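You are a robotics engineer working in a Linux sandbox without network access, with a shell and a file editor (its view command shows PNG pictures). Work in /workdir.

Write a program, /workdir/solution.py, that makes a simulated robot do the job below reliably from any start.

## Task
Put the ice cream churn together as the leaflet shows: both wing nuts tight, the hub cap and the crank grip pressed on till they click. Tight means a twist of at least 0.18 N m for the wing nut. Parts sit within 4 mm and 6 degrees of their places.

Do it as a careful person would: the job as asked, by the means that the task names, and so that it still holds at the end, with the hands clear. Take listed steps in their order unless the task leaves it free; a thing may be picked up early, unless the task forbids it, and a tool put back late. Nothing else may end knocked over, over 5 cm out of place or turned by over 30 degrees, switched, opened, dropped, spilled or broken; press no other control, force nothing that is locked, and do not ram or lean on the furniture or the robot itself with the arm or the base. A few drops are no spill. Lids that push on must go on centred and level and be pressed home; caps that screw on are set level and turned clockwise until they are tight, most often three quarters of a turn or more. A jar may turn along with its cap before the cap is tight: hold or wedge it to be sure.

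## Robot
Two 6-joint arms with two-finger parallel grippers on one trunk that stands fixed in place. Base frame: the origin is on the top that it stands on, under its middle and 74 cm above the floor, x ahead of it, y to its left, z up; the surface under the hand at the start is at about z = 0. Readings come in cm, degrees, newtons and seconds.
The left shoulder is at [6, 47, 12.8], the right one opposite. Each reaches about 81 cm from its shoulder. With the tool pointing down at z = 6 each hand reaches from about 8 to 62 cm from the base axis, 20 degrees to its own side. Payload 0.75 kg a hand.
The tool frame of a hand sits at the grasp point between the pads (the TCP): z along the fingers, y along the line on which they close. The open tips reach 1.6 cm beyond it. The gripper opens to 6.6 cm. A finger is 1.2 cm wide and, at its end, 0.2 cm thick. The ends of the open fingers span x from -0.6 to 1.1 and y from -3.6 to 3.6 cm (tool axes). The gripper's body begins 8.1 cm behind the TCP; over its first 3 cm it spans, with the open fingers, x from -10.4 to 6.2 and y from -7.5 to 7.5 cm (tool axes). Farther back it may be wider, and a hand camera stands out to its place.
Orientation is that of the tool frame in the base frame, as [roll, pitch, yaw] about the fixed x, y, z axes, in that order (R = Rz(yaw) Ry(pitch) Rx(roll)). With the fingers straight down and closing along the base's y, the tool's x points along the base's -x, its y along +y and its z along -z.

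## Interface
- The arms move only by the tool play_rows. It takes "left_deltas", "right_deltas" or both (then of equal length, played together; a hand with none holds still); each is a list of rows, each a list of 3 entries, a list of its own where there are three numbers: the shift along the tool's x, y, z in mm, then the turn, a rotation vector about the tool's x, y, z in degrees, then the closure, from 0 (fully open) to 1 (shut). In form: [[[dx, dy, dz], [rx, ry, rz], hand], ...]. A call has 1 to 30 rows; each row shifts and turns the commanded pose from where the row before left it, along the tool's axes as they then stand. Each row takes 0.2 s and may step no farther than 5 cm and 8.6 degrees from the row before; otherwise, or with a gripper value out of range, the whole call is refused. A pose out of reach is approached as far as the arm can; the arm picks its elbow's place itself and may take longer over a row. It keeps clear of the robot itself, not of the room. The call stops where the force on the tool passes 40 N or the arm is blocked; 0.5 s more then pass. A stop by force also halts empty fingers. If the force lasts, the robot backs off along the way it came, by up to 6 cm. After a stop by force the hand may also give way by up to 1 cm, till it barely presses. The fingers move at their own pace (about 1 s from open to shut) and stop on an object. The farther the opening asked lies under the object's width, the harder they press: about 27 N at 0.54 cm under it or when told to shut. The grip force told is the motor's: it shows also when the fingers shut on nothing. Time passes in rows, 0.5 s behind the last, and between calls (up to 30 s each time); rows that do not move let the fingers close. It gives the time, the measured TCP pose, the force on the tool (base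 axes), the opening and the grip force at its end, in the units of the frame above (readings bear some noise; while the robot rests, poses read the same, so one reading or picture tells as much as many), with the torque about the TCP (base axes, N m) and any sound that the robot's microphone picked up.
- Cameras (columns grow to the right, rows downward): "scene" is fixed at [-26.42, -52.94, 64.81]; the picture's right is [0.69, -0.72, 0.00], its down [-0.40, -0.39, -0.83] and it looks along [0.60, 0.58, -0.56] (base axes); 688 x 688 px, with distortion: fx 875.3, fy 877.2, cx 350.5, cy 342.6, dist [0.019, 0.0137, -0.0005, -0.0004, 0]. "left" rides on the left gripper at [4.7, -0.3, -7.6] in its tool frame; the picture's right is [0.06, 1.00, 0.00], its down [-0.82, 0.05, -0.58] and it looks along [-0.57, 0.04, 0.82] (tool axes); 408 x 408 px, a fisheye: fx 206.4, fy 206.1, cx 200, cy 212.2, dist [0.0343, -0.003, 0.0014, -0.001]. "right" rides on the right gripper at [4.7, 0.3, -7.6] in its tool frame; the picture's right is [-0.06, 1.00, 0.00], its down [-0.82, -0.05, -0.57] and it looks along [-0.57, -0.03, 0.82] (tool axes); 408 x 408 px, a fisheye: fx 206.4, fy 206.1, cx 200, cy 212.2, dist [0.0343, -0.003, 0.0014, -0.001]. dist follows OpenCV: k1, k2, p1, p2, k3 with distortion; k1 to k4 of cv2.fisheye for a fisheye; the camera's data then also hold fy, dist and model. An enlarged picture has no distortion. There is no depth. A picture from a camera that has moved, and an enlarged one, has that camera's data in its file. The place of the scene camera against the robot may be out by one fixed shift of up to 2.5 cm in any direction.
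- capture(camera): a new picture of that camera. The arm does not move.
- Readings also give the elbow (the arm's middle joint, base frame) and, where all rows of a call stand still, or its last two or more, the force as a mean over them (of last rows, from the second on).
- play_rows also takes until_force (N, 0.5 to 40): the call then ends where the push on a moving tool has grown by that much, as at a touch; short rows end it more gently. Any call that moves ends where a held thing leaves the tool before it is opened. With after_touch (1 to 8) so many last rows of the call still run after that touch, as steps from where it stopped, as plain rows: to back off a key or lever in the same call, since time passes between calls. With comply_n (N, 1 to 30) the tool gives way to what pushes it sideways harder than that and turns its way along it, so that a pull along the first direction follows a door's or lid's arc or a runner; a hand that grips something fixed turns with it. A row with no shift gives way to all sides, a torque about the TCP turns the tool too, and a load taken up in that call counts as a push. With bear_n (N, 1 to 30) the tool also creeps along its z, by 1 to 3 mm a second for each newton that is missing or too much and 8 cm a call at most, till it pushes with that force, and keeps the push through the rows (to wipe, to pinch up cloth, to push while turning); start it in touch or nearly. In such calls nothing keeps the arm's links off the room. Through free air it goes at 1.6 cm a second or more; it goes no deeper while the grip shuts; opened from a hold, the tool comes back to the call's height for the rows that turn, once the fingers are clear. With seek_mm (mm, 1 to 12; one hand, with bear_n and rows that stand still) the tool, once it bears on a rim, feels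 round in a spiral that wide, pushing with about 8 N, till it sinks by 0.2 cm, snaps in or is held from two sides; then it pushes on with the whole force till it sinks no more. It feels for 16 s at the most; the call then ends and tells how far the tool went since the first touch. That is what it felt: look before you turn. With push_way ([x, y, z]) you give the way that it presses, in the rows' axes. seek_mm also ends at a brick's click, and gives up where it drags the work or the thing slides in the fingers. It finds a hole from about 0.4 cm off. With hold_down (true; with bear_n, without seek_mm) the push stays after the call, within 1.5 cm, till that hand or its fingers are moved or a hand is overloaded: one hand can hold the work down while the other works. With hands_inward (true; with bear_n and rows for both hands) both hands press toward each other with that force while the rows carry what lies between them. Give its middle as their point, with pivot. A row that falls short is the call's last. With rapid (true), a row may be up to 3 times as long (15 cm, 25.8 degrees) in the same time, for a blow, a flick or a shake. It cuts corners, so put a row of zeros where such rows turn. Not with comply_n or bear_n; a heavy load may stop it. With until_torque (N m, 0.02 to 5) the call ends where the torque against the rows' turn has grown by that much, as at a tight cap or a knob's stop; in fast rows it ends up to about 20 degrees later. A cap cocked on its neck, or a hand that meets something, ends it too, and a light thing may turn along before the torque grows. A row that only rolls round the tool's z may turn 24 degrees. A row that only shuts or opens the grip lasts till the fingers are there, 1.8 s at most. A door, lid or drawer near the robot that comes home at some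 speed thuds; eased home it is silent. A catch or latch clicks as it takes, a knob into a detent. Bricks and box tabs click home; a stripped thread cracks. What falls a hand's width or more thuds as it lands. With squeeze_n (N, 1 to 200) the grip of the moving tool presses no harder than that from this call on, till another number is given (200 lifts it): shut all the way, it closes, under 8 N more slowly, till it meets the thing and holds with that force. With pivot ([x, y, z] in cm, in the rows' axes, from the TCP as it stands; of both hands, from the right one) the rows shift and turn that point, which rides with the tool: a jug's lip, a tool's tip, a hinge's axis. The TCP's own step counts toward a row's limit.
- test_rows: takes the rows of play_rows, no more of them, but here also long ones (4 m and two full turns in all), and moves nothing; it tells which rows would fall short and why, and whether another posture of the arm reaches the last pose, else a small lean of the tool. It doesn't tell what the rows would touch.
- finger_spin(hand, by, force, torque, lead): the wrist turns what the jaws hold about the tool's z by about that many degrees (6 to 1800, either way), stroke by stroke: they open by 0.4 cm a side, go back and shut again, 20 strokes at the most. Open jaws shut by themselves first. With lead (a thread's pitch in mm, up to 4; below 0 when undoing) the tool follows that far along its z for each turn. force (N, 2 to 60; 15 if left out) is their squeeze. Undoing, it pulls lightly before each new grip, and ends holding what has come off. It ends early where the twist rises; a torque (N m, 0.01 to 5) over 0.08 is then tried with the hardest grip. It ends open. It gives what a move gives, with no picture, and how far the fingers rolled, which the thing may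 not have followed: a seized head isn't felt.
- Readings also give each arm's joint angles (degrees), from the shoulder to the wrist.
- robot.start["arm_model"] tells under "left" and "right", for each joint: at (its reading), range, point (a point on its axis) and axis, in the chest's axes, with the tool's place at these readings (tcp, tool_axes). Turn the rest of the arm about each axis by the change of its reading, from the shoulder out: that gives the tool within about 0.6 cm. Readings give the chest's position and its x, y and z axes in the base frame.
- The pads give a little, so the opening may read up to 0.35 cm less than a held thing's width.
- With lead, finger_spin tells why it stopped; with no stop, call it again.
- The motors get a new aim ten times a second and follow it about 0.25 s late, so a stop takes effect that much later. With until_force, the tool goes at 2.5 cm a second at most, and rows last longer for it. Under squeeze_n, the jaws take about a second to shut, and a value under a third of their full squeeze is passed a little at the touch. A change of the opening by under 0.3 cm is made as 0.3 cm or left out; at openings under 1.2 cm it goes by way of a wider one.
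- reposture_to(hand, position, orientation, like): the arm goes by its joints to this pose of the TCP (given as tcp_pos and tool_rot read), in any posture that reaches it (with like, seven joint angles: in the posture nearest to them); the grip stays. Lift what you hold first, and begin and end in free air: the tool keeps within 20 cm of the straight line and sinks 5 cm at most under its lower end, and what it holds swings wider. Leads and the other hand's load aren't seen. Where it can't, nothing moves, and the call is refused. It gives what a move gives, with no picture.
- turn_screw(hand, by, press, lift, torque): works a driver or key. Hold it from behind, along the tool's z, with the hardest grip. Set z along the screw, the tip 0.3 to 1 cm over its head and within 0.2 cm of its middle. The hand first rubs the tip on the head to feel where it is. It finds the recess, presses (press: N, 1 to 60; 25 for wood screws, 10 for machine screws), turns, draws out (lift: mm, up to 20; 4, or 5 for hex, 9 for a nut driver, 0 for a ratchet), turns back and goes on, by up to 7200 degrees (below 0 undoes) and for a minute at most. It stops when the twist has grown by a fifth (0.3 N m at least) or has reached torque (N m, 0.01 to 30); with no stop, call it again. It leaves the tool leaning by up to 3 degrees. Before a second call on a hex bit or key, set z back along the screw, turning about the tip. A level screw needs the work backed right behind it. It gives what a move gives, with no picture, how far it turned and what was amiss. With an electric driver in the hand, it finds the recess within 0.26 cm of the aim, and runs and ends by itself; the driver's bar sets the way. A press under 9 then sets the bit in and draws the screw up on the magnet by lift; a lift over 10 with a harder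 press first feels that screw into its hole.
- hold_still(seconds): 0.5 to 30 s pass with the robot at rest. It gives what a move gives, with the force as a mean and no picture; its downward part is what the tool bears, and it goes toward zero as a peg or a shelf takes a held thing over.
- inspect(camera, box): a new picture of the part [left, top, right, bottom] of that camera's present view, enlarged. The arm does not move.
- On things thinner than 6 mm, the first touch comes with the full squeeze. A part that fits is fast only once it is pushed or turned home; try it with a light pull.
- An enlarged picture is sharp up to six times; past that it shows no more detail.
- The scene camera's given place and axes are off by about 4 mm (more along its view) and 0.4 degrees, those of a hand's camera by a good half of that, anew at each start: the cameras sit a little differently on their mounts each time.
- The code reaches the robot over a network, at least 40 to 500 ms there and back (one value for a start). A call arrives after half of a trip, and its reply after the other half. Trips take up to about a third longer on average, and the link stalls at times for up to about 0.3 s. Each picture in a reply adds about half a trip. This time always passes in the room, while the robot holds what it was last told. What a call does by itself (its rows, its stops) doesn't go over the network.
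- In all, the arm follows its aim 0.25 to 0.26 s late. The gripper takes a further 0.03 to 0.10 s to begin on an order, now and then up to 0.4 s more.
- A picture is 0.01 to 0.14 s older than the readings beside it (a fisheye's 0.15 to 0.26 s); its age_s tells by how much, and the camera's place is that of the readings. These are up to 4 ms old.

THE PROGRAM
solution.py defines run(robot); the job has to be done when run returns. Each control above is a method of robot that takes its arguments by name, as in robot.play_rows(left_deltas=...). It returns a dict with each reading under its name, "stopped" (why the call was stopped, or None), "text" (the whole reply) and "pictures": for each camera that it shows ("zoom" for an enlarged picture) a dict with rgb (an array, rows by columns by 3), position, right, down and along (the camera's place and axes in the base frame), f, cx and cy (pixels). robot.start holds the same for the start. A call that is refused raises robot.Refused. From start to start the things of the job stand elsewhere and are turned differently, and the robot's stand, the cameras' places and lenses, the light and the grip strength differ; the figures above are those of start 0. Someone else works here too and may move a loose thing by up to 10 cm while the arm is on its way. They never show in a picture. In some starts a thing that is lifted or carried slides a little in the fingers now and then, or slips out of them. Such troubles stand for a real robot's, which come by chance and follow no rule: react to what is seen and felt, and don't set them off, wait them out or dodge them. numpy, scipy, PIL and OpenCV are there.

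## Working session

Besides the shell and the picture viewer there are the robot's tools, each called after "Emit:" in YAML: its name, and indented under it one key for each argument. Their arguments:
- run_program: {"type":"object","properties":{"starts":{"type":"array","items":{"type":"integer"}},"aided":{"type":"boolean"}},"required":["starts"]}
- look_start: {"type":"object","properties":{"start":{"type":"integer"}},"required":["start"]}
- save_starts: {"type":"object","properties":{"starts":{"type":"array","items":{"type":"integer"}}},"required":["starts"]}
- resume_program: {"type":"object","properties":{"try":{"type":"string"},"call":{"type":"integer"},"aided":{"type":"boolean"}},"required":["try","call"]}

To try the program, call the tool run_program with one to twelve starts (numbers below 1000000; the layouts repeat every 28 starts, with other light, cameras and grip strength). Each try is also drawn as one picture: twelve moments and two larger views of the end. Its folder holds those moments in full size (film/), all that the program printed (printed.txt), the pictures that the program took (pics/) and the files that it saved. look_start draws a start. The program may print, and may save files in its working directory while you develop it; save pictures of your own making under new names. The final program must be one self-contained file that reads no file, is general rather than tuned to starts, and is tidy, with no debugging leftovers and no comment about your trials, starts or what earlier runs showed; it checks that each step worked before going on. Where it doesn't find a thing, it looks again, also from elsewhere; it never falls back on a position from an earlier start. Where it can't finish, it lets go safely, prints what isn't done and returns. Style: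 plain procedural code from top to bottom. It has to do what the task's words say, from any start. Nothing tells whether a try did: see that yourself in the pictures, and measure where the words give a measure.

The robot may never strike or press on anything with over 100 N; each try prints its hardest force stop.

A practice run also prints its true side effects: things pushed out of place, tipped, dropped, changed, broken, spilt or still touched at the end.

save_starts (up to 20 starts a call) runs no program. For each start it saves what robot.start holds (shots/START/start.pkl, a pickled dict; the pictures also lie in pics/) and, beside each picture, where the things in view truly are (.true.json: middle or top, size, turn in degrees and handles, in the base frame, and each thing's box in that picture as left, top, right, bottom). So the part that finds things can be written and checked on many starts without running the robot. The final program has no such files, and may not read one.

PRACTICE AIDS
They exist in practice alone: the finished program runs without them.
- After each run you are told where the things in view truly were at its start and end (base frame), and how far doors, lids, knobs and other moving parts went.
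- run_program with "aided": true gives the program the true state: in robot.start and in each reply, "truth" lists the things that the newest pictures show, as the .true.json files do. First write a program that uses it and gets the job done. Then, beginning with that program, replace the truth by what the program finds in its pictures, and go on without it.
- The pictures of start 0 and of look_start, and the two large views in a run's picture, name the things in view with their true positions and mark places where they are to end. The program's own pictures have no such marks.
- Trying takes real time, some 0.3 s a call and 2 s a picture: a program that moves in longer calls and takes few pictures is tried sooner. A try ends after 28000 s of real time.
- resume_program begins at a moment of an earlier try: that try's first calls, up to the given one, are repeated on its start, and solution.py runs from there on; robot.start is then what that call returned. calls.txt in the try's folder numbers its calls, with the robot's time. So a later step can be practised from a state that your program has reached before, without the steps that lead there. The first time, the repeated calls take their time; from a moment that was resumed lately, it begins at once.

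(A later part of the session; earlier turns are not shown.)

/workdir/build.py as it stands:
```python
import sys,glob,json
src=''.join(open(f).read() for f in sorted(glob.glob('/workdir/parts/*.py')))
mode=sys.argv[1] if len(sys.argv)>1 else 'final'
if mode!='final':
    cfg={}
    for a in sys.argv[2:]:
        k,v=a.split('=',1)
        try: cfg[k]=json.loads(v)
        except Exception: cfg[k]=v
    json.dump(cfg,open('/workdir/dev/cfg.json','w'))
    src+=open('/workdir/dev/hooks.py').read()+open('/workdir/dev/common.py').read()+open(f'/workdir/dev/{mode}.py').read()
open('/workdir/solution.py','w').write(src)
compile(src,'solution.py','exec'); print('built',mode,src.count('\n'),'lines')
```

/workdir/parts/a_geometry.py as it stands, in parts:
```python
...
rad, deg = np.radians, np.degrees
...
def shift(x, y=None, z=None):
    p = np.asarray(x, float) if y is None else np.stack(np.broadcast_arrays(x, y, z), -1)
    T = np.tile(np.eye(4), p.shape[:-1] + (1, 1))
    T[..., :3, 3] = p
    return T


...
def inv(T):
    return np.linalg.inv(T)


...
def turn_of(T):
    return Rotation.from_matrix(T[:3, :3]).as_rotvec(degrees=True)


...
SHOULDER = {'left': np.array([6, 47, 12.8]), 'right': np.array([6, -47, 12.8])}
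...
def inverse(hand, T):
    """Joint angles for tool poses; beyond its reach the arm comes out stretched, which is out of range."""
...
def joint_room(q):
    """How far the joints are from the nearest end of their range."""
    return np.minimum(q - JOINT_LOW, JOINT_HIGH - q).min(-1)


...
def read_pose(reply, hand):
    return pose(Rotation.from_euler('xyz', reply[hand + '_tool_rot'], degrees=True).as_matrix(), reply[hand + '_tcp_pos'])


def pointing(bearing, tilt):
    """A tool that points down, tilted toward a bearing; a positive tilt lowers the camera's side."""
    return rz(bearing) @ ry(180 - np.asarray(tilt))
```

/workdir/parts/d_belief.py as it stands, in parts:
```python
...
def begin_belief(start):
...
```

```bash
cd /workdir; cat > dev/xp.py <<'EOF'
def main(robot):
    begin_belief(robot.start); rng=np.random.default_rng(1); out=[]; hand='right'
    T0=read_pose(robot.start,hand); R=robot._r
    while len(out)<700:
        far=len(out)%7==6
        a=rng.uniform(-10,130); r=rng.uniform(9,21)
        p=SHOULDER[hand]*(1,1,0)+(r*np.cos(rad(a)),r*np.sin(rad(a)),rng.uniform(1.6,3))
        if far:
            a=rng.uniform(-100,60); r=rng.uniform(7,18); p=np.array((r*np.cos(rad(a)),r*np.sin(rad(a)),rng.uniform(1.6,3)))
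        T=shift(p)@pointing(rng.uniform(-180,180),rng.uniform(-45,45))
        q=inverse(hand,T)
        if joint_room(q)<2: continue
        D=inv(T0)@T; cl=float(rng.uniform(0.2,0.5))
        t=R.test_rows(right_deltas=[[(D[:3,3]*10).tolist(),turn_of(D).tolist(),cl]])
        out.append((T,q,cl,t['text']))
    pickle.dump(out,open('probe.pkl','wb'))
    for o in out[:8]: print(o[3][:300])
EOF
python build.py xp
```

```text
built xp 1971 lines
```

Emit:
run_program:
  starts: [9]
  aided: true

```text
start 9: the program ran to its end; ended at 146 s after 700 calls; force stops 0; side effects: none; picture: runs/032_start9/film.png
truly, at the start (base frame, cm): churn tub middle [16.5, 2.6, 8.8], turned 97.0 degrees; freezer can middle [33.3, 6.9, 5.8], turned 8.0 degrees; dasher middle [29.1, 14.8, 9.0], turned 10.0 degrees; can lid middle [16.6, 25.6, 1.2], turned 65.0 degrees; churn bridge middle [43.7, -24.7, 0.6], turned 107.0 degrees; brass bush middle [14.4, 17.0, 1.1], turned -81.0 degrees; churn crank middle [14.2, -33.9, 1.4], turned 145.0 degrees; wing nut middle [28.0, 22.4, 0.8], turned -69.0 degrees; wing nut middle [26.2, -14.2, 0.8], turned 0.0 degrees; hub cap middle [6.6, -13.1, 0.9], turned 166.0 degrees; crank grip middle [34.2, -2.6, 1.2], turned -20.0 degrees; pump collar middle [32.8, -49.0, 1.7], turned -90.0 degrees; ice cream churn leaflet middle [56.3, 9.3, 13.3], turned -90.0 degrees; dasher block middle [36.8, 29.5, 1.2], turned -90.0 degrees; square pump jar middle [34.8, -58.0, 5.3], turned -84.0 degrees; dosing cup middle [23.3, -56.0, 2.6], turned -90.0 degrees
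truly, at the end (base frame, cm): churn tub middle [16.5, 2.6, 8.8], turned 97.0 degrees; freezer can middle [33.3, 6.9, 5.8], turned 8.0 degrees; dasher middle [29.1, 14.8, 9.0], turned 10.0 degrees; can lid middle [16.6, 25.6, 1.2], turned 65.0 degrees; churn bridge middle [43.7, -24.7, 0.6], turned 107.0 degrees; brass bush middle [14.4, 17.0, 1.1], turned -81.0 degrees; churn crank middle [14.2, -33.9, 1.4], turned 145.0 degrees; wing nut middle [28.0, 22.4, 0.8], turned -69.0 degrees; wing nut middle [26.2, -14.2, 0.8], turned 0.0 degrees; hub cap middle [6.6, -13.1, 0.9], turned 166.0 degrees; crank grip middle [34.2, -2.6, 1.2], turned -20.0 degrees; pump collar middle [32.8, -49.0, 1.7], turned -90.0 degrees; ice cream churn leaflet middle [56.3, 9.3, 13.3], turned -90.0 degrees; dasher block middle [36.8, 29.5, 1.2], turned -90.0 degrees; square pump jar middle [34.8, -58.0, 5.3], turned -84.0 degrees; dosing cup middle [23.3, -56.0, 2.6], turned -90.0 degrees
every row is in reach
right hand would fall short: row 1 (row 1: joint 6 at its end (1 is at the shoulder); short by 11.9 cm and 49.0 degrees; no clear posture reaches the last pose from here)
every row is in reach
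right hand would fall short: row 1 (row 1: the arm would meet the robot's body; short by 5.9 cm and 14.0 degrees; no clear posture reaches the last pose from here)
right hand would fall short: row 1 (row 1: the arm would meet the robot's body; short by 12.9 cm and 14.0 degrees; no clear posture reaches the last pose from here; it does with the tool turned by [-19.0, -19.0, -13.0] degrees about the base axes)
every row is in reach
right hand would fall short: row 1 (row 1: the arm would meet the robot's body; short by 1.4 cm and 2.0 degrees; no clear posture reaches the last pose from here; it does with the tool turned by [9.0, 11.0, 5.0] degrees about the base axes)
right hand would fall short: row 1 (row 1: the arm would meet the robot's body; short by 6.9 cm and 23.0 degrees; no clear posture reaches the last pose from here)
```

```bash
cd /workdir; wc -l parts/*.py dev/*.py; cat parts/a_geometry.py parts/b_models.py
```

```text
   166 parts/a_geometry.py
   192 parts/b_models.py
   190 parts/c_edges.py
   202 parts/d_belief.py
   228 parts/e_planning.py
   198 parts/f_motion.py
   216 parts/g_search.py
   355 parts/h_skills.py
    97 parts/i_job.py
    38 dev/common.py
    32 dev/fr.py
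    72 dev/hooks.py
     9 dev/lib.py
     4 dev/m.py
     6 dev/sd.py
    20 dev/t1.py
     9 dev/t10.py
    16 dev/t11.py
    10 dev/t12.py
    11 dev/t13.py
     9 dev/t2.py
    45 dev/t3.py
    18 dev/t4.py
    30 dev/t5.py
    21 dev/t6.py
    15 dev/t7.py
    17 dev/t8.py
     8 dev/t9.py
    36 dev/x1.py
    40 dev/x2.py
    31 dev/x3.py
    25 dev/x4.py
    32 dev/x5.py
    29 dev/x6.py
    21 dev/x7.py
    24 dev/x8.py
    19 dev/xn.py
    17 dev/xp.py
     8 dev/xr.py
    18 dev/xs.py
  2534 total
"""Put the ice cream churn together with two arms.

Every part has a model whose edges are fitted to the pictures. One Kalman filter keeps the places of the
parts together with the errors of the cameras and arms. Lengths are in cm, angles in degrees.
"""
import cv2
import numpy as np
from scipy.spatial.transform import Rotation

rad, deg = np.radians, np.degrees


# ---------------------------------------------------------------- poses: 4 x 4 matrices, or stacks of them

def shift(x, y=None, z=None):
    p = np.asarray(x, float) if y is None else np.stack(np.broadcast_arrays(x, y, z), -1)
    T = np.tile(np.eye(4), p.shape[:-1] + (1, 1))
    T[..., :3, 3] = p
    return T


def about(i, j, angle):
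    a = rad(angle)
    T = np.tile(np.eye(4), np.shape(a) + (1, 1))
    T[..., i, i] = T[..., j, j] = np.cos(a)
    T[..., j, i], T[..., i, j] = np.sin(a), -np.sin(a)
    return T


def rx(angle):
    return about(1, 2, angle)


def ry(angle):
    return about(2, 0, angle)


def rz(angle):
    return about(0, 1, angle)


def pose(R, p=(0, 0, 0)):
    T = shift(p)
    T[:3, :3] = R[:3, :3]
    return T


def inv(T):
    return np.linalg.inv(T)


def apply(T, P):
    return np.asarray(P) @ T[:3, :3].T + T[:3, 3]


def norm(v):
    return np.linalg.norm(v, axis=-1)


def unit(v):
    return np.asarray(v) / (norm(v)[..., None] + 1e-12)


def wrap(angle, period=360):
    return (angle + period / 2) % period - period / 2


def turn(vector):
    return pose(cv2.Rodrigues(rad(np.asarray(vector, float)))[0])


def turn_of(T):
    return Rotation.from_matrix(T[:3, :3]).as_rotvec(degrees=True)


def heading(v):
    return deg(np.arctan2(v[..., 1], v[..., 0]))


def lean(T):
    """The angle between a frame's z axis and the vertical."""
    return deg(np.arccos(np.clip(T[..., 2, 2], -1, 1)))


def skew(v):
    return np.array([[0, -v[2], v[1]], [v[2], 0, -v[0]], [-v[1], v[0], 0]])


def twist(x):
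    """The pose that a screw motion (shift, turn in radians) leads to."""
    a, K = norm(x[3:]) + 1e-6, skew(x[3:])
    carry = np.eye(3) + (1 - np.cos(a)) / a ** 2 * K + (a - np.sin(a)) / a ** 3 * K @ K
    return pose(turn(deg(x[3:])), carry @ x[:3])


def adjoint(T):
    """Carries a twist from the frame T into its parent frame."""
    R = T[:3, :3]
    return np.block([[R, skew(T[:3, 3]) @ R], [np.zeros((3, 3)), R]])


def spread(T, length, angle):
    """Six twists: shifts along the axes of T and turns about them, of the given sizes."""
    return adjoint(T) * np.r_[np.broadcast_to(length, 3), rad(np.broadcast_to(angle, 3))]


def between(A, B, parts):
    """Poses on the straight way from A to B, at these parts of it."""
    v = turn_of(inv(A) @ B)
    return np.array([pose(A @ turn(v * t), A[:3, 3] + (B[:3, 3] - A[:3, 3]) * t) for t in parts])


# ---------------------------------------------------------------- the arms

HANDS = ('left', 'right')
SHOULDER = {'left': np.array([6, 47, 12.8]), 'right': np.array([6, -47, 12.8])}
UPPER_ARM, FOREARM, WRIST_TO_TCP = 30.594, 30.0, 20.0
JOINT_LOW = np.array([-170, -75, 16, -160, 14, -170])
JOINT_HIGH = np.array([170, 77, 158, 160, 121, 170])
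JOINT_AXES = (2, 1, 1, 2, 1, 2)
FULL_OPENING = 6.6


def links(hand, q):
    """The frames of the six joints; the last one lies at the TCP."""
    waist = shift(SHOULDER[hand]) @ rz(q[..., 0])
    shoulder = waist @ ry(q[..., 1])
    elbow = shoulder @ shift(0, 0, UPPER_ARM) @ ry(q[..., 2])
    forearm = elbow @ shift(0, 0, FOREARM) @ rz(q[..., 3])
    wrist = forearm @ ry(q[..., 4])
    return waist, shoulder, elbow, forearm, wrist, wrist @ rz(q[..., 5]) @ shift(0, 0, WRIST_TO_TCP)


def forward(hand, q):
    return links(hand, q)[5]


def inverse(hand, T):
    """Joint angles for tool poses; beyond its reach the arm comes out stretched, which is out of range."""
    w = T[..., :3, 3] - T[..., :3, 2] * WRIST_TO_TCP - SHOULDER[hand]
    d, waist = norm(w), heading(w)
    elbow = deg(np.arccos(np.clip((d * d - UPPER_ARM ** 2 - FOREARM ** 2) / (2 * UPPER_ARM * FOREARM), -1, 1)))
    rise = np.arccos(np.clip((d * d + UPPER_ARM ** 2 - FOREARM ** 2) / (2 * UPPER_ARM * d), -1, 1))
    shoulder = deg(np.arctan2(norm(w[..., :2]), w[..., 2]) - rise)
    M = ry(-shoulder - elbow) @ rz(-waist) @ T
    roll = deg(np.arctan2(M[..., 2, 1], -M[..., 2, 0]))
    return np.stack([waist, shoulder, elbow, heading(M[..., :3, 2]), lean(M), roll], -1)


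def joint_room(q):
    """How far the joints are from the nearest end of their range."""
    return np.minimum(q - JOINT_LOW, JOINT_HIGH - q).min(-1)


def joint_twists(hand, q):
    """The tool's twist in the base frame for one degree of each joint."""
    return rad(np.stack([adjoint(F)[:, 3 + k] for F, k in zip(links(hand, q), JOINT_AXES)], 1))


def read_pose(reply, hand):
    return pose(Rotation.from_euler('xyz', reply[hand + '_tool_rot'], degrees=True).as_matrix(), reply[hand + '_tcp_pos'])


def pointing(bearing, tilt):
    """A tool that points down, tilted toward a bearing; a positive tilt lowers the camera's side."""
    return rz(bearing) @ ry(180 - np.asarray(tilt))


# ---------------------------------------------------------------- meshes, for the edges that a camera sees

def circle(r, x=0.0, n=32):
    t = np.arange(n) * 2 * np.pi / n
    return r * (1 + (np.pi / n) ** 2 / 3) * np.stack([np.cos(t), np.sin(t)], 1) + [x, 0]


def slab(hx, hy, r=0.0, x=0.0, y=0.0):
    """The outline of a rectangle of these half sizes, with corners of radius r."""
    n = 6 if r else 1
    t = np.concatenate([np.linspace(0, np.pi / 2, n) + i * np.pi / 2 for i in range(4)])
    corners = np.repeat([[1, 1], [-1, 1], [-1, -1], [1, -1]], n, 0) * [hx - r, hy - r]
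    return corners + r * np.stack([np.cos(t), np.sin(t)], 1) + [x, y]


def level(outline, z):
    return np.column_stack([outline, np.full(len(outline), z)])


def loft(rings, hides=True):
    """A skin over rings of points. Each edge names its two points and its two faces."""
    rings = np.array(rings, float)
    a = np.arange(rings.shape[0] * rings.shape[1]).reshape(rings.shape[:2])
    b = np.roll(a, -1, 1)
    faces = np.stack([a[:-1], b[:-1], b[1:], a[1:]], -1).reshape(-1, 4)
    edges = np.vstack([np.stack([a[1:-1], b[1:-1], a[:-2], a[1:-1]], -1).reshape(-1, 4),
                       np.stack([a[:-1], a[1:], a[:-1], np.roll(a[:-1], 1, 1)], -1).reshape(-1, 4)])
    return dict(points=rings.reshape(-1, 3), faces=faces, edges=edges, hides=np.full(len(faces), hides))


def capped(rings):
    ends = [ring.mean(0) + (ring - ring.mean(0)) * 1e-3 for ring in (rings[0], rings[-1])]
    return loft([ends[0], *rings, ends[1]])


def lathe(*profile, x=0.0, n=32):
    return loft([level(circle(max(r, 1e-3), x, n), z) for r, z in profile])


def prism(outline, z0, z1):
    return capped([level(outline, z0), level(outline, z1)])


def hole(outline, z0, z1):
    wider = outline + (outline - outline.mean(0)) * 0.05
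    return loft([level(wider, z1), level(outline, z1), level(outline, z0), level(wider, z0)], hides=False)


def moved(piece, T):
    return dict(piece, points=apply(T, piece['points']))


def mesh(*pieces):
    first_point = np.cumsum([0] + [len(p['points']) for p in pieces])
    first_face = np.cumsum([0] + [len(p['faces']) for p in pieces])
    V = np.vstack([p['points'] for p in pieces])
    F = np.vstack([p['faces'] + i for p, i in zip(pieces, first_point)])
    E = np.vstack([p['edges'] + [i, i, j, j] for p, i, j in zip(pieces, first_point, first_face)])
    N = unit(1e6 * np.cross(V[F[:, 2]] - V[F[:, 0]], V[F[:, 3]] - V[F[:, 1]]))
    middle = (V.min(0) + V.max(0)) / 2
    return dict(points=V, faces=F, edges=E, normals=N, offsets=(N * V[F].mean(1)).sum(1),
                hides=np.concatenate([p['hides'] for p in pieces]), sharp=(N[E[:, 2]] * N[E[:, 3]]).sum(1) < 0.91,
                middle=middle, radius=norm(V - middle).max())


# ---------------------------------------------------------------- the parts; each has its origin under its axis

STUD_X, STUD_TOP, CRANK_THROW, LEAFLET_SLOPE = 8.2, 17.56, 5.0, 60.0
WING = np.array([(0.74, 0.17), (1.19, 0.32), (1.78, 1.11), (1.77, 1.69), (1.49, 1.93), (1.12, 1.78), (0.68, 0.98)])
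PADDLE = (prism(slab(0.355, 0.2, x=2.175), 0, 9.07), prism(slab(0.71, 0.2, x=1.11), 0, 0.78),
          prism(slab(0.71, 0.2, x=1.11), 8.1, 8.9))
MESHES = {
    'tub': mesh(lathe((0, 0.1), (6.58, 0.1), (6.58, 1.05), (5.72, 1.05), (5.86, 2.78), (5.89, 2.78), (5.97, 3.78),
                      (5.94, 3.78), (6.24, 7.6), (6.27, 7.6), (6.35, 8.6), (6.32, 8.6), (6.4, 9.68), (5.52, 9.68),
                      (4.8, 1.05), (0, 1.05), n=48),
                lathe((4.32, 1.2), (4.32, 3.12), (3.5, 3.12), (3.1, 1.9), (3.1, 1.2)),
                *[prism(slab(0.88, 1.05, 0.2, x), 0.3, 15.38) for x in (STUD_X, -STUD_X)],
                *[lathe((0.3, 15.38), (0.3, 17.41), (0.18, STUD_TOP), (0, STUD_TOP), x=x, n=16) for x in (STUD_X, -STUD_X)]),
    'can': mesh(lathe((0, 0), (2.945, 0), (2.945, 11.52), (2.71, 11.52), (2.71, 0.3), (0, 0.3), n=48)),
    'dasher': mesh(lathe((0, 0), (0.5, 0), (0.5, 15.48), (0, 15.48), n=24), prism(slab(0.34, 0.34), 15.48, 16.85),
                   lathe((0.3, 16.85), (0.3, 17.85), (0.22, 17.95), (0, 17.95), n=16),
                   *[moved(piece, rz(a)) for piece in PADDLE for a in (0, 90, 180, 270)]),
    'lid': mesh(lathe((0.54, 0.1), (0.54, 0), (2.52, 0), (2.52, 0.6), (3.0, 0.6), (3.0, 0.91), (1.2, 0.91), (1.2, 2.19),
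                      (0.54, 2.19), (0.54, 0.1), n=40)),
    'bridge': mesh(prism(slab(9.585, 1.683, 0.81), 0, 1.08), hole(circle(1.0), 0, 1.08),
                   *[hole(circle(0.365, x, 24), 0, 1.08) for x in (STUD_X, -STUD_X)]),
    'bush': mesh(lathe((0.6, 0.1), (0.6, 0), (0.91, 0), (0.91, 1.0), (1.342, 1.0), (1.342, 2.01), (0.6, 2.01), (0.6, 0.1))),
    'nut': mesh(lathe((0.41, 0.1), (0.41, 0), (0.78, 0), (0.78, 1.0), (0.41, 1.0), (0.41, 0.1)),
                *[moved(prism(WING, -0.19, 0.19), rz(a) @ rx(90)) for a in (0, 180)]),
    'crank': mesh(lathe((0, 0), (1.187, 0), (1.187, 1.35), (0, 1.35)), hole(slab(0.376, 0.376), 0, 1.35),
                  prism(slab(2.86, 0.72, 0.719, 2.86), 0, 0.7),
                  lathe((0.4, 0.7), (0.4, 2.66), (0.32, 2.74), (0, 2.74), x=CRANK_THROW, n=24)),
    'cap': mesh(lathe((0, 0), (0.942, 0), (0.942, 1.39), (0.6, 1.69), (0, 1.69))),
    'grip': mesh(lathe((0, 1.5), (0.42, 1.5), (0.42, 0), (1.05, 0), (1.055, 2.12), (1.3, 3.0), (1.2, 3.7), (0.7, 4.1), (0, 4.1))),
    'block': mesh(prism(slab(8.5, 4.0, 0.3), 0, 2.4)),
    'leaflet': mesh(moved(prism(slab(21, 15.0, y=15.0), -0.3, 0), rx(LEAFLET_SLOPE))),
}

# The room that each takes up, as rounded boxes: x of the middle, half length, half width, corner radius, bottom, top.
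BOXES = {
    'tub': [(0, 6.5, 6.5, 6.5, 0, 9.7), *[(x, 0.9, 1.05, 0.2, 0, 15.4) for x in (STUD_X, -STUD_X)],
            *[(x, 0.3, 0.3, 0.3, 15.4, STUD_TOP) for x in (STUD_X, -STUD_X)]],
    'can': [(0, 2.95, 2.95, 2.95, 0, 11.55)],
    'dasher': [(0, 2.55, 2.55, 2.55, 0, 9.1), (0, 0.5, 0.5, 0.5, 9.1, 17.95)],
    'lid': [(0, 3, 3, 3, 0, 0.91), (0, 1.2, 1.2, 1.2, 0.91, 2.2)],
    'bridge': [(0, 9.6, 1.7, 0.8, 0, 1.08)],
    'bush': [(0, 1.35, 1.35, 1.35, 0, 2.0)],
    'nut': [(0, 0.78, 0.78, 0.78, 0, 1.0), (0, 1.78, 0.2, 0.1, 0.5, 1.93)],
    'crank': [(0, 1.19, 1.19, 1.19, 0, 1.35), (2.86, 2.86, 0.72, 0.7, 0, 0.7), (CRANK_THROW, 0.4, 0.4, 0.4, 0.7, 2.75)],
    'cap': [(0, 0.95, 0.95, 0.95, 0, 1.7)],
    'grip': [(0, 1.05, 1.05, 1.05, 0, 2.3), (0, 1.3, 1.3, 1.3, 2.3, 4.1)],
    'block': [(0, 8.5, 4.0, 0.3, 0, 2.4)],
}
ROUND = ('can', 'lid', 'bush', 'cap', 'grip')
# The turn about its axis after which each looks the same.
SYMMETRY = {'tub': 180, 'block': 180, 'leaflet': 360, 'dasher': 90, 'bridge': 180, 'nut': 180, 'crank': 360, **dict.fromkeys(ROUND, 15)}
# The tilts about its x axis at which each can rest, the upright one first.
RESTING_TILTS = {'tub': (0,), 'block': (0,), 'leaflet': (0,), 'can': (0, 90, 180), 'dasher': (0, 90), 'lid': (0, 180), 'bridge': (0,),
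                 'bush': (0, 90, 180), 'nut': (0, 90, 122, 180), 'crank': (0,), 'cap': (0, 90, 180), 'grip': (0, 85)}


def kind(name):
    return name.split()[-1]


def on_its_side(T):
    return abs(T[2, 2]) < 0.7


def on_table(name, T):
    """The pose, raised or lowered until the part touches the table."""
    return shift(0, 0, -apply(T, MESHES[kind(name)]['points'])[:, 2].min()) @ T


RESTS = {name: [on_table(name, rx(tilt) @ shift(-MESHES[name]['middle'])) for tilt in tilts]
         for name, tilts in RESTING_TILTS.items()}


# ---------------------------------------------------------------- the hands

# Sections of a finger in the tool's frame: z, its span in x, and its span in y beyond half the opening.
FINGER = np.array([(-7.4, -2.6, 1.9, 0.55, 3.2), (-5.4, -2.5, 2.5, 0.45, 3.5), (-4.1, -2.1, 2.8, 0.4, 3.5),
                   (-3.2, -1.65, 1.86, 0.38, 2.18), (-1.4, -0.98, 1.5, 0.18, 1.35), (1.6, -0.14, 0.9, 0.0, 0.02)])
# Balls (x, y, z, radius) that cover the rail, the camera, its unused twin mount and the wrist; and the mast.
HAND_BALLS = np.array([(x, y, -9.4, 2.0) for x in (-1.2, 1.2) for y in np.linspace(-6, 6, 7)]
                      + [(5.1, 0, -8.6, 1.6), (3.4, 0, -10.2, 1.6), (-9.2, 1, -11.2, 3.3), (-9.2, -1, -11.2, 3.3),
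                         (-5, 0, -12, 2.5), (0, 0, -12.8, 3.6), (0, 0, -16.5, 3.9), (0, 0, -20, 4.6)])
MAST_BALLS = np.array([(-0.22 * z, 0, z, 5.3 if z < 8 else 2.8) for z in np.arange(1.0, 70, 3)])
CAMERA_MOUNT = {'left': shift(4.717, -0.285, -7.548) @ turn([-28.072, -26.426, 83.634]),
                'right': shift(4.694, 0.29, -7.531) @ turn([-26.864, -28.53, 90.214])}


def finger_rings(opening, side, sections=FINGER, fat=0.0):
    return [level(slab((x1 - x0) / 2 + fat, (y1 - y0) / 2 + fat, 0, (x0 + x1) / 2, side * (opening + y0 + y1) / 2), z)
            for z, x0, x1, y0, y1 in sections]


def finger_mesh(opening, fat=0.0):
    return mesh(*[capped(finger_rings(opening, side, fat=fat)) for side in (1, -1)])


def fingertip_mesh(opening):
    return mesh(*[loft(finger_rings(opening, side, FINGER[-3:])) for side in (1, -1)],
                *[capped(finger_rings(opening, side, FINGER[[-1, -1]] + [[-0.02, 0, 0, 0, 0], [0] * 5])) for side in (1, -1)])


def finger_points(opening):
    heights = (1.6, 1.1, 0.5, -0.3, -1.4, -2.4, -3.4, -4.5, -5.6, -6.6)
    sections = np.array([np.interp(heights, FINGER[:, 0], column) for column in FINGER.T]).T
    corners = np.array([ring for side in (1, -1) for ring in finger_rings(opening, side, sections)])
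    return level(np.concatenate([corners, (corners + np.roll(corners, 1, 1)) / 2]).reshape(-1, 3), 0)


def hand_balls(opening):
    return np.vstack([finger_points(opening), HAND_BALLS])


def arm_balls(hand, q):
    """Balls along the upper arm and the forearm, in the base frame."""
    _, shoulder, elbow, wrist = [F[..., None, :3, 3] for F in links(hand, q)[:4]]
    t = np.linspace(0, 1, 8)[:-1, None]
    middles = np.concatenate([shoulder + (elbow - shoulder) * t, elbow + (wrist - elbow) * t], -2)
    radii = np.array([5, 4.5, 4.5, 5, 5.5, 6.5, 7, 6.5, 5, 4.3, 4.3, 4, 3.7, 3.7])[:, None]
    return np.concatenate([middles, np.broadcast_to(radii, middles.shape[:-1] + (1,))], -1)


def carried(T, balls):
    """The balls, moved by a pose or by each of a stack of poses."""
    middles = balls[:, :3] @ np.swapaxes(T[..., :3, :3], -1, -2) + T[..., None, :3, 3]
    return np.concatenate([middles, np.broadcast_to(balls[:, 3:], middles.shape[:-1] + (1,))], -1)
```

```bash
cd /workdir; cat parts/e_planning.py
```

```text
# ---------------------------------------------------------------- keeping clear of things

chance = np.random.default_rng(0)


def box_gap(points, box):
    """How far points lie outside a rounded box."""
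    x, hx, hy, r, z0, z1 = box
    dx, dy = np.abs(points[..., 0] - x) - hx + r, np.abs(points[..., 1]) - hy + r
    side = np.hypot(np.maximum(dx, 0), np.maximum(dy, 0)) + np.minimum(np.maximum(dx, dy), 0) - r
    end = np.maximum(z0 - points[..., 2], points[..., 2] - z1)
    return np.hypot(np.maximum(side, 0), np.maximum(end, 0)) + np.minimum(np.maximum(side, end), 0)


def skin(name):
    """Balls of no size all over a part's surface."""
    points = []
    for x, hx, hy, r, z0, z1 in BOXES[kind(name)]:
        ring = slab(hx, hy, r, x)
        ring = np.vstack([ring, ring[:1]])
        way = np.r_[0, np.cumsum(norm(np.diff(ring, axis=0)))]
        ring = np.stack([np.interp(np.arange(0, way[-1], 1.3), way, column) for column in ring.T], 1)
        points += [level(ring, z) for z in np.linspace(z0, z1, int((z1 - z0) / 2.5) + 2)]
    return level(np.vstack(points), 0)


def obstacles(skip=()):
    """Every known obstacle but the table, as a pose and a box."""
    found = [(place_of(name), box) for name in THINGS if name in frames and name not in skip and name != 'leaflet'
             for box in BOXES[kind(name)]]
    found += [(np.eye(4), (0, 5.6, 5.6, 5.6, 0, 9)), (ry(-12.5), (0, 3.2, 3.2, 3.2, 0, 80))]
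    for hand in HANDS:
        T = place_of(hand + ' stand') @ shift(SHOULDER[hand] * (1, 1, 0))
        found += [(T @ rz(yaw), (0, 10.2, 4.2, 0, -1, 0.9)) for yaw in (0, 45, 90, 135)]
        found += [(T, (0, 8.8, 8.8, 8.8, 0, 1.8)), (T, (0, 6.5, 6.5, 6.5, 0, 9))]
    if 'leaflet' in frames:
        T = place_of('leaflet')
        found += [(T @ rx(LEAFLET_SLOPE) @ shift(0, 15, 0), (0, 21.3, 15.5, 0, -15, 0.2)), (T @ shift(0, 40, 0), (0, 200, 20, 0, 0, 150))]
    return found


def clearance(balls, boxes):
    """The least gap between a set of balls (or each of a stack of sets) and the boxes."""
    sets = balls.reshape(-1, *balls.shape[-2:])
    middles = sets[..., :3].mean(1)
    radii = (norm(sets[..., :3] - middles[:, None]) + sets[..., 3]).max(1)
    gap = np.full(len(sets), 12.0)
    for T, box in boxes:
        near = box_gap(apply(inv(T), middles), box) - radii < gap
        if near.any():
            gap[near] = np.minimum(gap[near], (box_gap(apply(inv(T), sets[near, :, :3]), box) - sets[near, :, 3]).min(1))
    return gap.reshape(balls.shape[:-2])


def height_of(balls):
    return (balls[..., 2] - balls[..., 3]).min(-1)


def joints_for(hand, T):
    """The joint readings at which the tool truly has this pose in the room."""
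    q = inverse(hand, inv(place_of(hand + ' stand')) @ T @ inv(frames[hand]['pose']))
    typical = q if q.ndim == 1 else np.array([0, 10, 80, 0, 70, 0])
    return q - joint_error_map(hand, typical) @ arms[hand]['errors'], q


def tool_at(hand, q):
    """Where the tool truly is at these joint readings."""
    errors = joint_error_map(hand, q.reshape(-1, 6).mean(0)) @ arms[hand]['errors']
    return place_of(hand + ' stand') @ forward(hand, q + errors) @ frames[hand]['pose']


def reach_room(hand, T):
    read, true = joints_for(hand, T)
    return np.minimum(joint_room(read), joint_room(true) + 3)


def other_hand(hand):
    return HANDS[1 - HANDS.index(hand)]


def held_by(hand):
    return next((name for name in PARTS if name in frames and frames[name]['parent'] == hand), None)


def route(hand, goal, margin=3.0):
    """Joint readings along a clear way to the goal, or None. Near its two ends it may pass things more closely."""
    start, load, other = arms[hand]['joints'], held_by(hand), other_hand(hand)
    balls = hand_balls(arms[hand]['opening'])
    if load:
        balls = np.vstack([balls, carried(frames[load]['pose'], skin(load))])
    boxes = obstacles(skip=[load])
    others = np.vstack([arm_balls(other, arms[other]['joints']), carried(place_of(other), hand_balls(FULL_OPENING)[::5])])

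    def gaps(q):
        tools = tool_at(hand, q)
        near, far = carried(tools, balls), arm_balls(hand, q)[:, 3:]
        body = np.concatenate([carried(tools, HAND_BALLS), far], 1)
        apart = (norm(body[:, :, None, :3] - others[:, :3]) - body[:, :, None, 3] - others[:, 3]).min((1, 2))
        return np.min([clearance(np.concatenate([near, far], 1), boxes), height_of(near) / 3, apart - 1], 0), tools[:, :3, 3]

    end_gaps, ends = gaps(np.array([start, goal]))
    lifts = sorted(((a, b) for a in np.linspace(0, 1, 6) for b in np.linspace(0, 1, 6)), key=lambda ab: sum(ab) + max(ab))
    for attempt in range(120):
        vias = [q + part * (np.array([q[0], -15, 65, 0, 105, q[5]]) - q) for q, part in zip((start, goal), lifts[attempt % 36])]
        vias = np.clip(vias + chance.normal(0, 10, (2, 6)) * (attempt >= 36), JOINT_LOW, JOINT_HIGH) if attempt else vias
        corners = [start, *vias, goal]
        way = np.vstack([np.linspace(a, b, int(np.abs((b - a) * (1, 1, 0.8, 0.5, 0.4, 0.3)).max() / 2.5) + 2)[1:]
                         for a, b in zip(corners, corners[1:])])
        gap, places = gaps(way)
        needed = np.minimum(margin, (end_gaps - 0.25 + 0.2 * np.maximum(norm(places[:, None] - ends) - 1, 0)).min(1))
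        if (gap >= needed).all():
            return corners
    return None


# ---------------------------------------------------------------- choosing grasps

# For each kind: the width gripped, the height of the pads on it, how far down the fingers it lies,
# and the bearings of the grasps in its frame.
HOLDS = {'can': (5.89, 10.3, 0.4, (0,)), 'dasher': (1.0, 14.0, 0.7, range(0, 90, 15)), 'lid': (2.4, 1.85, 1.1, (0,)),
         'bridge': (3.37, 0.85, 1.1, (0,)), 'bush': (2.68, 1.7, 1.2, (0,)), 'nut': (3.56, 1.4, 1.2, (90,)),
         'crank': (2.37, 0.9, 1.1, (-30, -15, 0, 15, 30, 150, 165, 180, 195, 210)),
         'cap': (1.88, 1.0, 1.1, (0,)), 'grip': (2.6, 2.9, 0.9, (0,))}
PAD_X = 0.35
TILTS = np.array([side + tilt for side in (0, 90, 180, -90) for tilt in (-38, -30, -20, -10, 0, 10, 20, 28, 36, 45)])
BACK_OFF, LIFT, RELAY_COST = 5.0, 4.0, 3.0
# Squat parts right themselves when they are let go at a slant.
SQUAT, DROP_LEAN = ('nut', 'bush', 'cap'), 20


def grasps(name):
    """Tool poses in the part's frame."""
    _, height, depth, bearings = HOLDS[kind(name)]
    bearings, tilts = [a.ravel() for a in np.meshgrid(bearings, TILTS)]
    tools = shift(0, 0, height) @ pointing(bearings, tilts) @ shift(-PAD_X, 0, -depth)
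    return tools[clearance(carried(tools, HAND_BALLS), [(np.eye(4), box) for box in BOXES[kind(name)]]) > 0.5]


def equal_frames(name):
    return rz(np.arange(0, 360, SYMMETRY[kind(name)]))


def levelled(name):
    """A part's pose; if it lies on its side, rolled back about its axis until its x axis is level."""
    T = place_of(name)
    return T @ rz(wrap(heading(T[2]) + 90, 180)) if on_its_side(T) else T


def opening_for(name, slack):
    return min(HOLDS[kind(name)][0] + slack, FULL_OPENING)


def awkwardness(hand, ways, opening, boxes):
    """The cost of each of a stack of short ways of the tool. It is infinite where the arm can't go them."""
    room, q = reach_room(hand, ways).min(1), joints_for(hand, ways)[0]
    body = np.concatenate([carried(ways, HAND_BALLS), arm_balls(hand, q)[..., 3:, :]], -2)
    gap = np.min([clearance(carried(ways, finger_points(opening)[::3]), boxes), clearance(body, boxes), height_of(body)], (0, 2))
    steady = np.abs(np.diff(q, axis=1)).max((1, 2)) < 70
    cost = 3 * np.exp(-np.abs(room) / 7) + 4 * np.exp(-np.abs(gap) / 0.8) + np.abs(q[:, 0, 5]) / 300 + np.abs(q[:, 0, 3]) / 150
    return np.where((room > 0) & (gap > 0.1) & steady, cost, np.inf)


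def pose_costs(hand, tools, rise, opening, boxes):
    """The cost of each tool pose for gripping, with the ways back along the fingers and straight up."""
    costs = np.full(tools.shape[:-2], np.inf)
    fit = (np.abs(tools[..., 2, 1]) < 0.13) & (lean(tools) > 122)
    fit[fit] = reach_room(hand, tools[fit]) > 0
    if fit.any():
        tools = tools[fit]
        ways = np.stack([tools, tools @ shift(0, 0, -BACK_OFF / 2), tools @ shift(0, 0, -BACK_OFF),
                         *[shift(0, 0, z) @ tools for z in (rise / 2, rise)]], 1)
        costs[fit] = awkwardness(hand, ways, opening, boxes) + ((deg(np.arcsin(-tools[:, 2, 0])) - 15) / 50) ** 2
    return costs


def settled(name, T):
    """The pose in which a part comes to rest when it is let go on the table."""
    up = T[2, :3]
    tilt = min(RESTING_TILTS[kind(name)], key=lambda tilt: abs(tilt - lean(T)))
    return on_table(name, T @ turn(unit(np.cross((0, 0, 1), up)) * (lean(T) - tilt)))


def table_poses(name, rests, count=10):
    """Poses in which to set a part down, at places well apart with room round them."""
    boxes, places = obstacles([name]), np.array([(x, y, 0.0) for x in np.arange(8, 50, 2) for y in np.arange(-28, 50, 2)])
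    merit = np.minimum(clearance(level(places + (0, 0, 1), 0)[:, None], boxes), 11) - np.abs(places[:, 1]) / 12
    poses = []
    for _ in range(count):
        place = places[merit.argmax()]
        merit[norm(places - place) < 8] = -np.inf
        poses += [shift(place) @ rz(yaw) @ rest for rest in rests
                  for yaw in np.arange(0, SYMMETRY[kind(name)] if lean(rest) < 1 else 360, 45)]
    return [T for T in poses if clearance(carried(T, skin(name)), boxes) > 2.5]


def plan_move(name, seats, rise, jitter):
    """The first leg of the best way to a seat, by way of the table where the part has to be turned up or handed over.
    Gives the hand, the part's frame, the grasp, and the poses on the table to choose from (None for the seat).
    Jitter in the costs leads to another choice than the last."""
    tools, same, boxes = grasps(name), equal_frames(name), obstacles([name])

    def costs_at(T):
        return np.array([pose_costs(hand, (T @ same)[:, None] @ tools, LIFT, opening_for(name, 1.3), boxes) for hand in HANDS])

    here = costs_at(levelled(name))
    here += jitter * chance.random((2, 1, len(tools)))
    onward = np.array([pose_costs(hand, seats[:, None] @ tools, rise, opening_for(name, 1.0), boxes).min(0) for hand in HANDS])
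    via, stops, puts, takes = np.full(onward.shape, -1), [], [], []
    upright, *others = RESTS[kind(name)]
    leaning = [on_table(name, rx(DROP_LEAN) @ upright)] if kind(name) in SQUAT and lean(place_of(name)) > 45 else []
    for relays, rests in enumerate(([upright], leaning + others[:1]), 1):
        if (here.min(1) + onward).min() < 3 + relays * (RELAY_COST + 1.5):
            break
        stops += table_poses(name, rests)
        for T in stops[len(puts):]:
            puts.append(costs_at(T).min(1))
            takes.append(costs_at(settled(name, T)).min(1) + 0.5 if 1 < lean(T) < 45 else puts[-1] + lean(T) / 45)
        for _ in range(2 if stops else 0):
            total = np.array(puts) + (np.array(takes) + onward).min((1, 2))[:, None, None] + RELAY_COST
            via = np.where(total.min(0) < onward, total.argmin(0), via)
            onward = np.minimum(total.min(0), onward)
    total = here.min(1) + onward
    h, g = np.unravel_index(total.argmin(), total.shape)
    if not np.isfinite(total[h, g]):
        raise Setback('no grasp leads the %s to its place' % name)
    return HANDS[h], same[here[h, :, g].argmin()], tools[g], None if via[h, g] < 0 else stops[via[h, g]] @ same
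```

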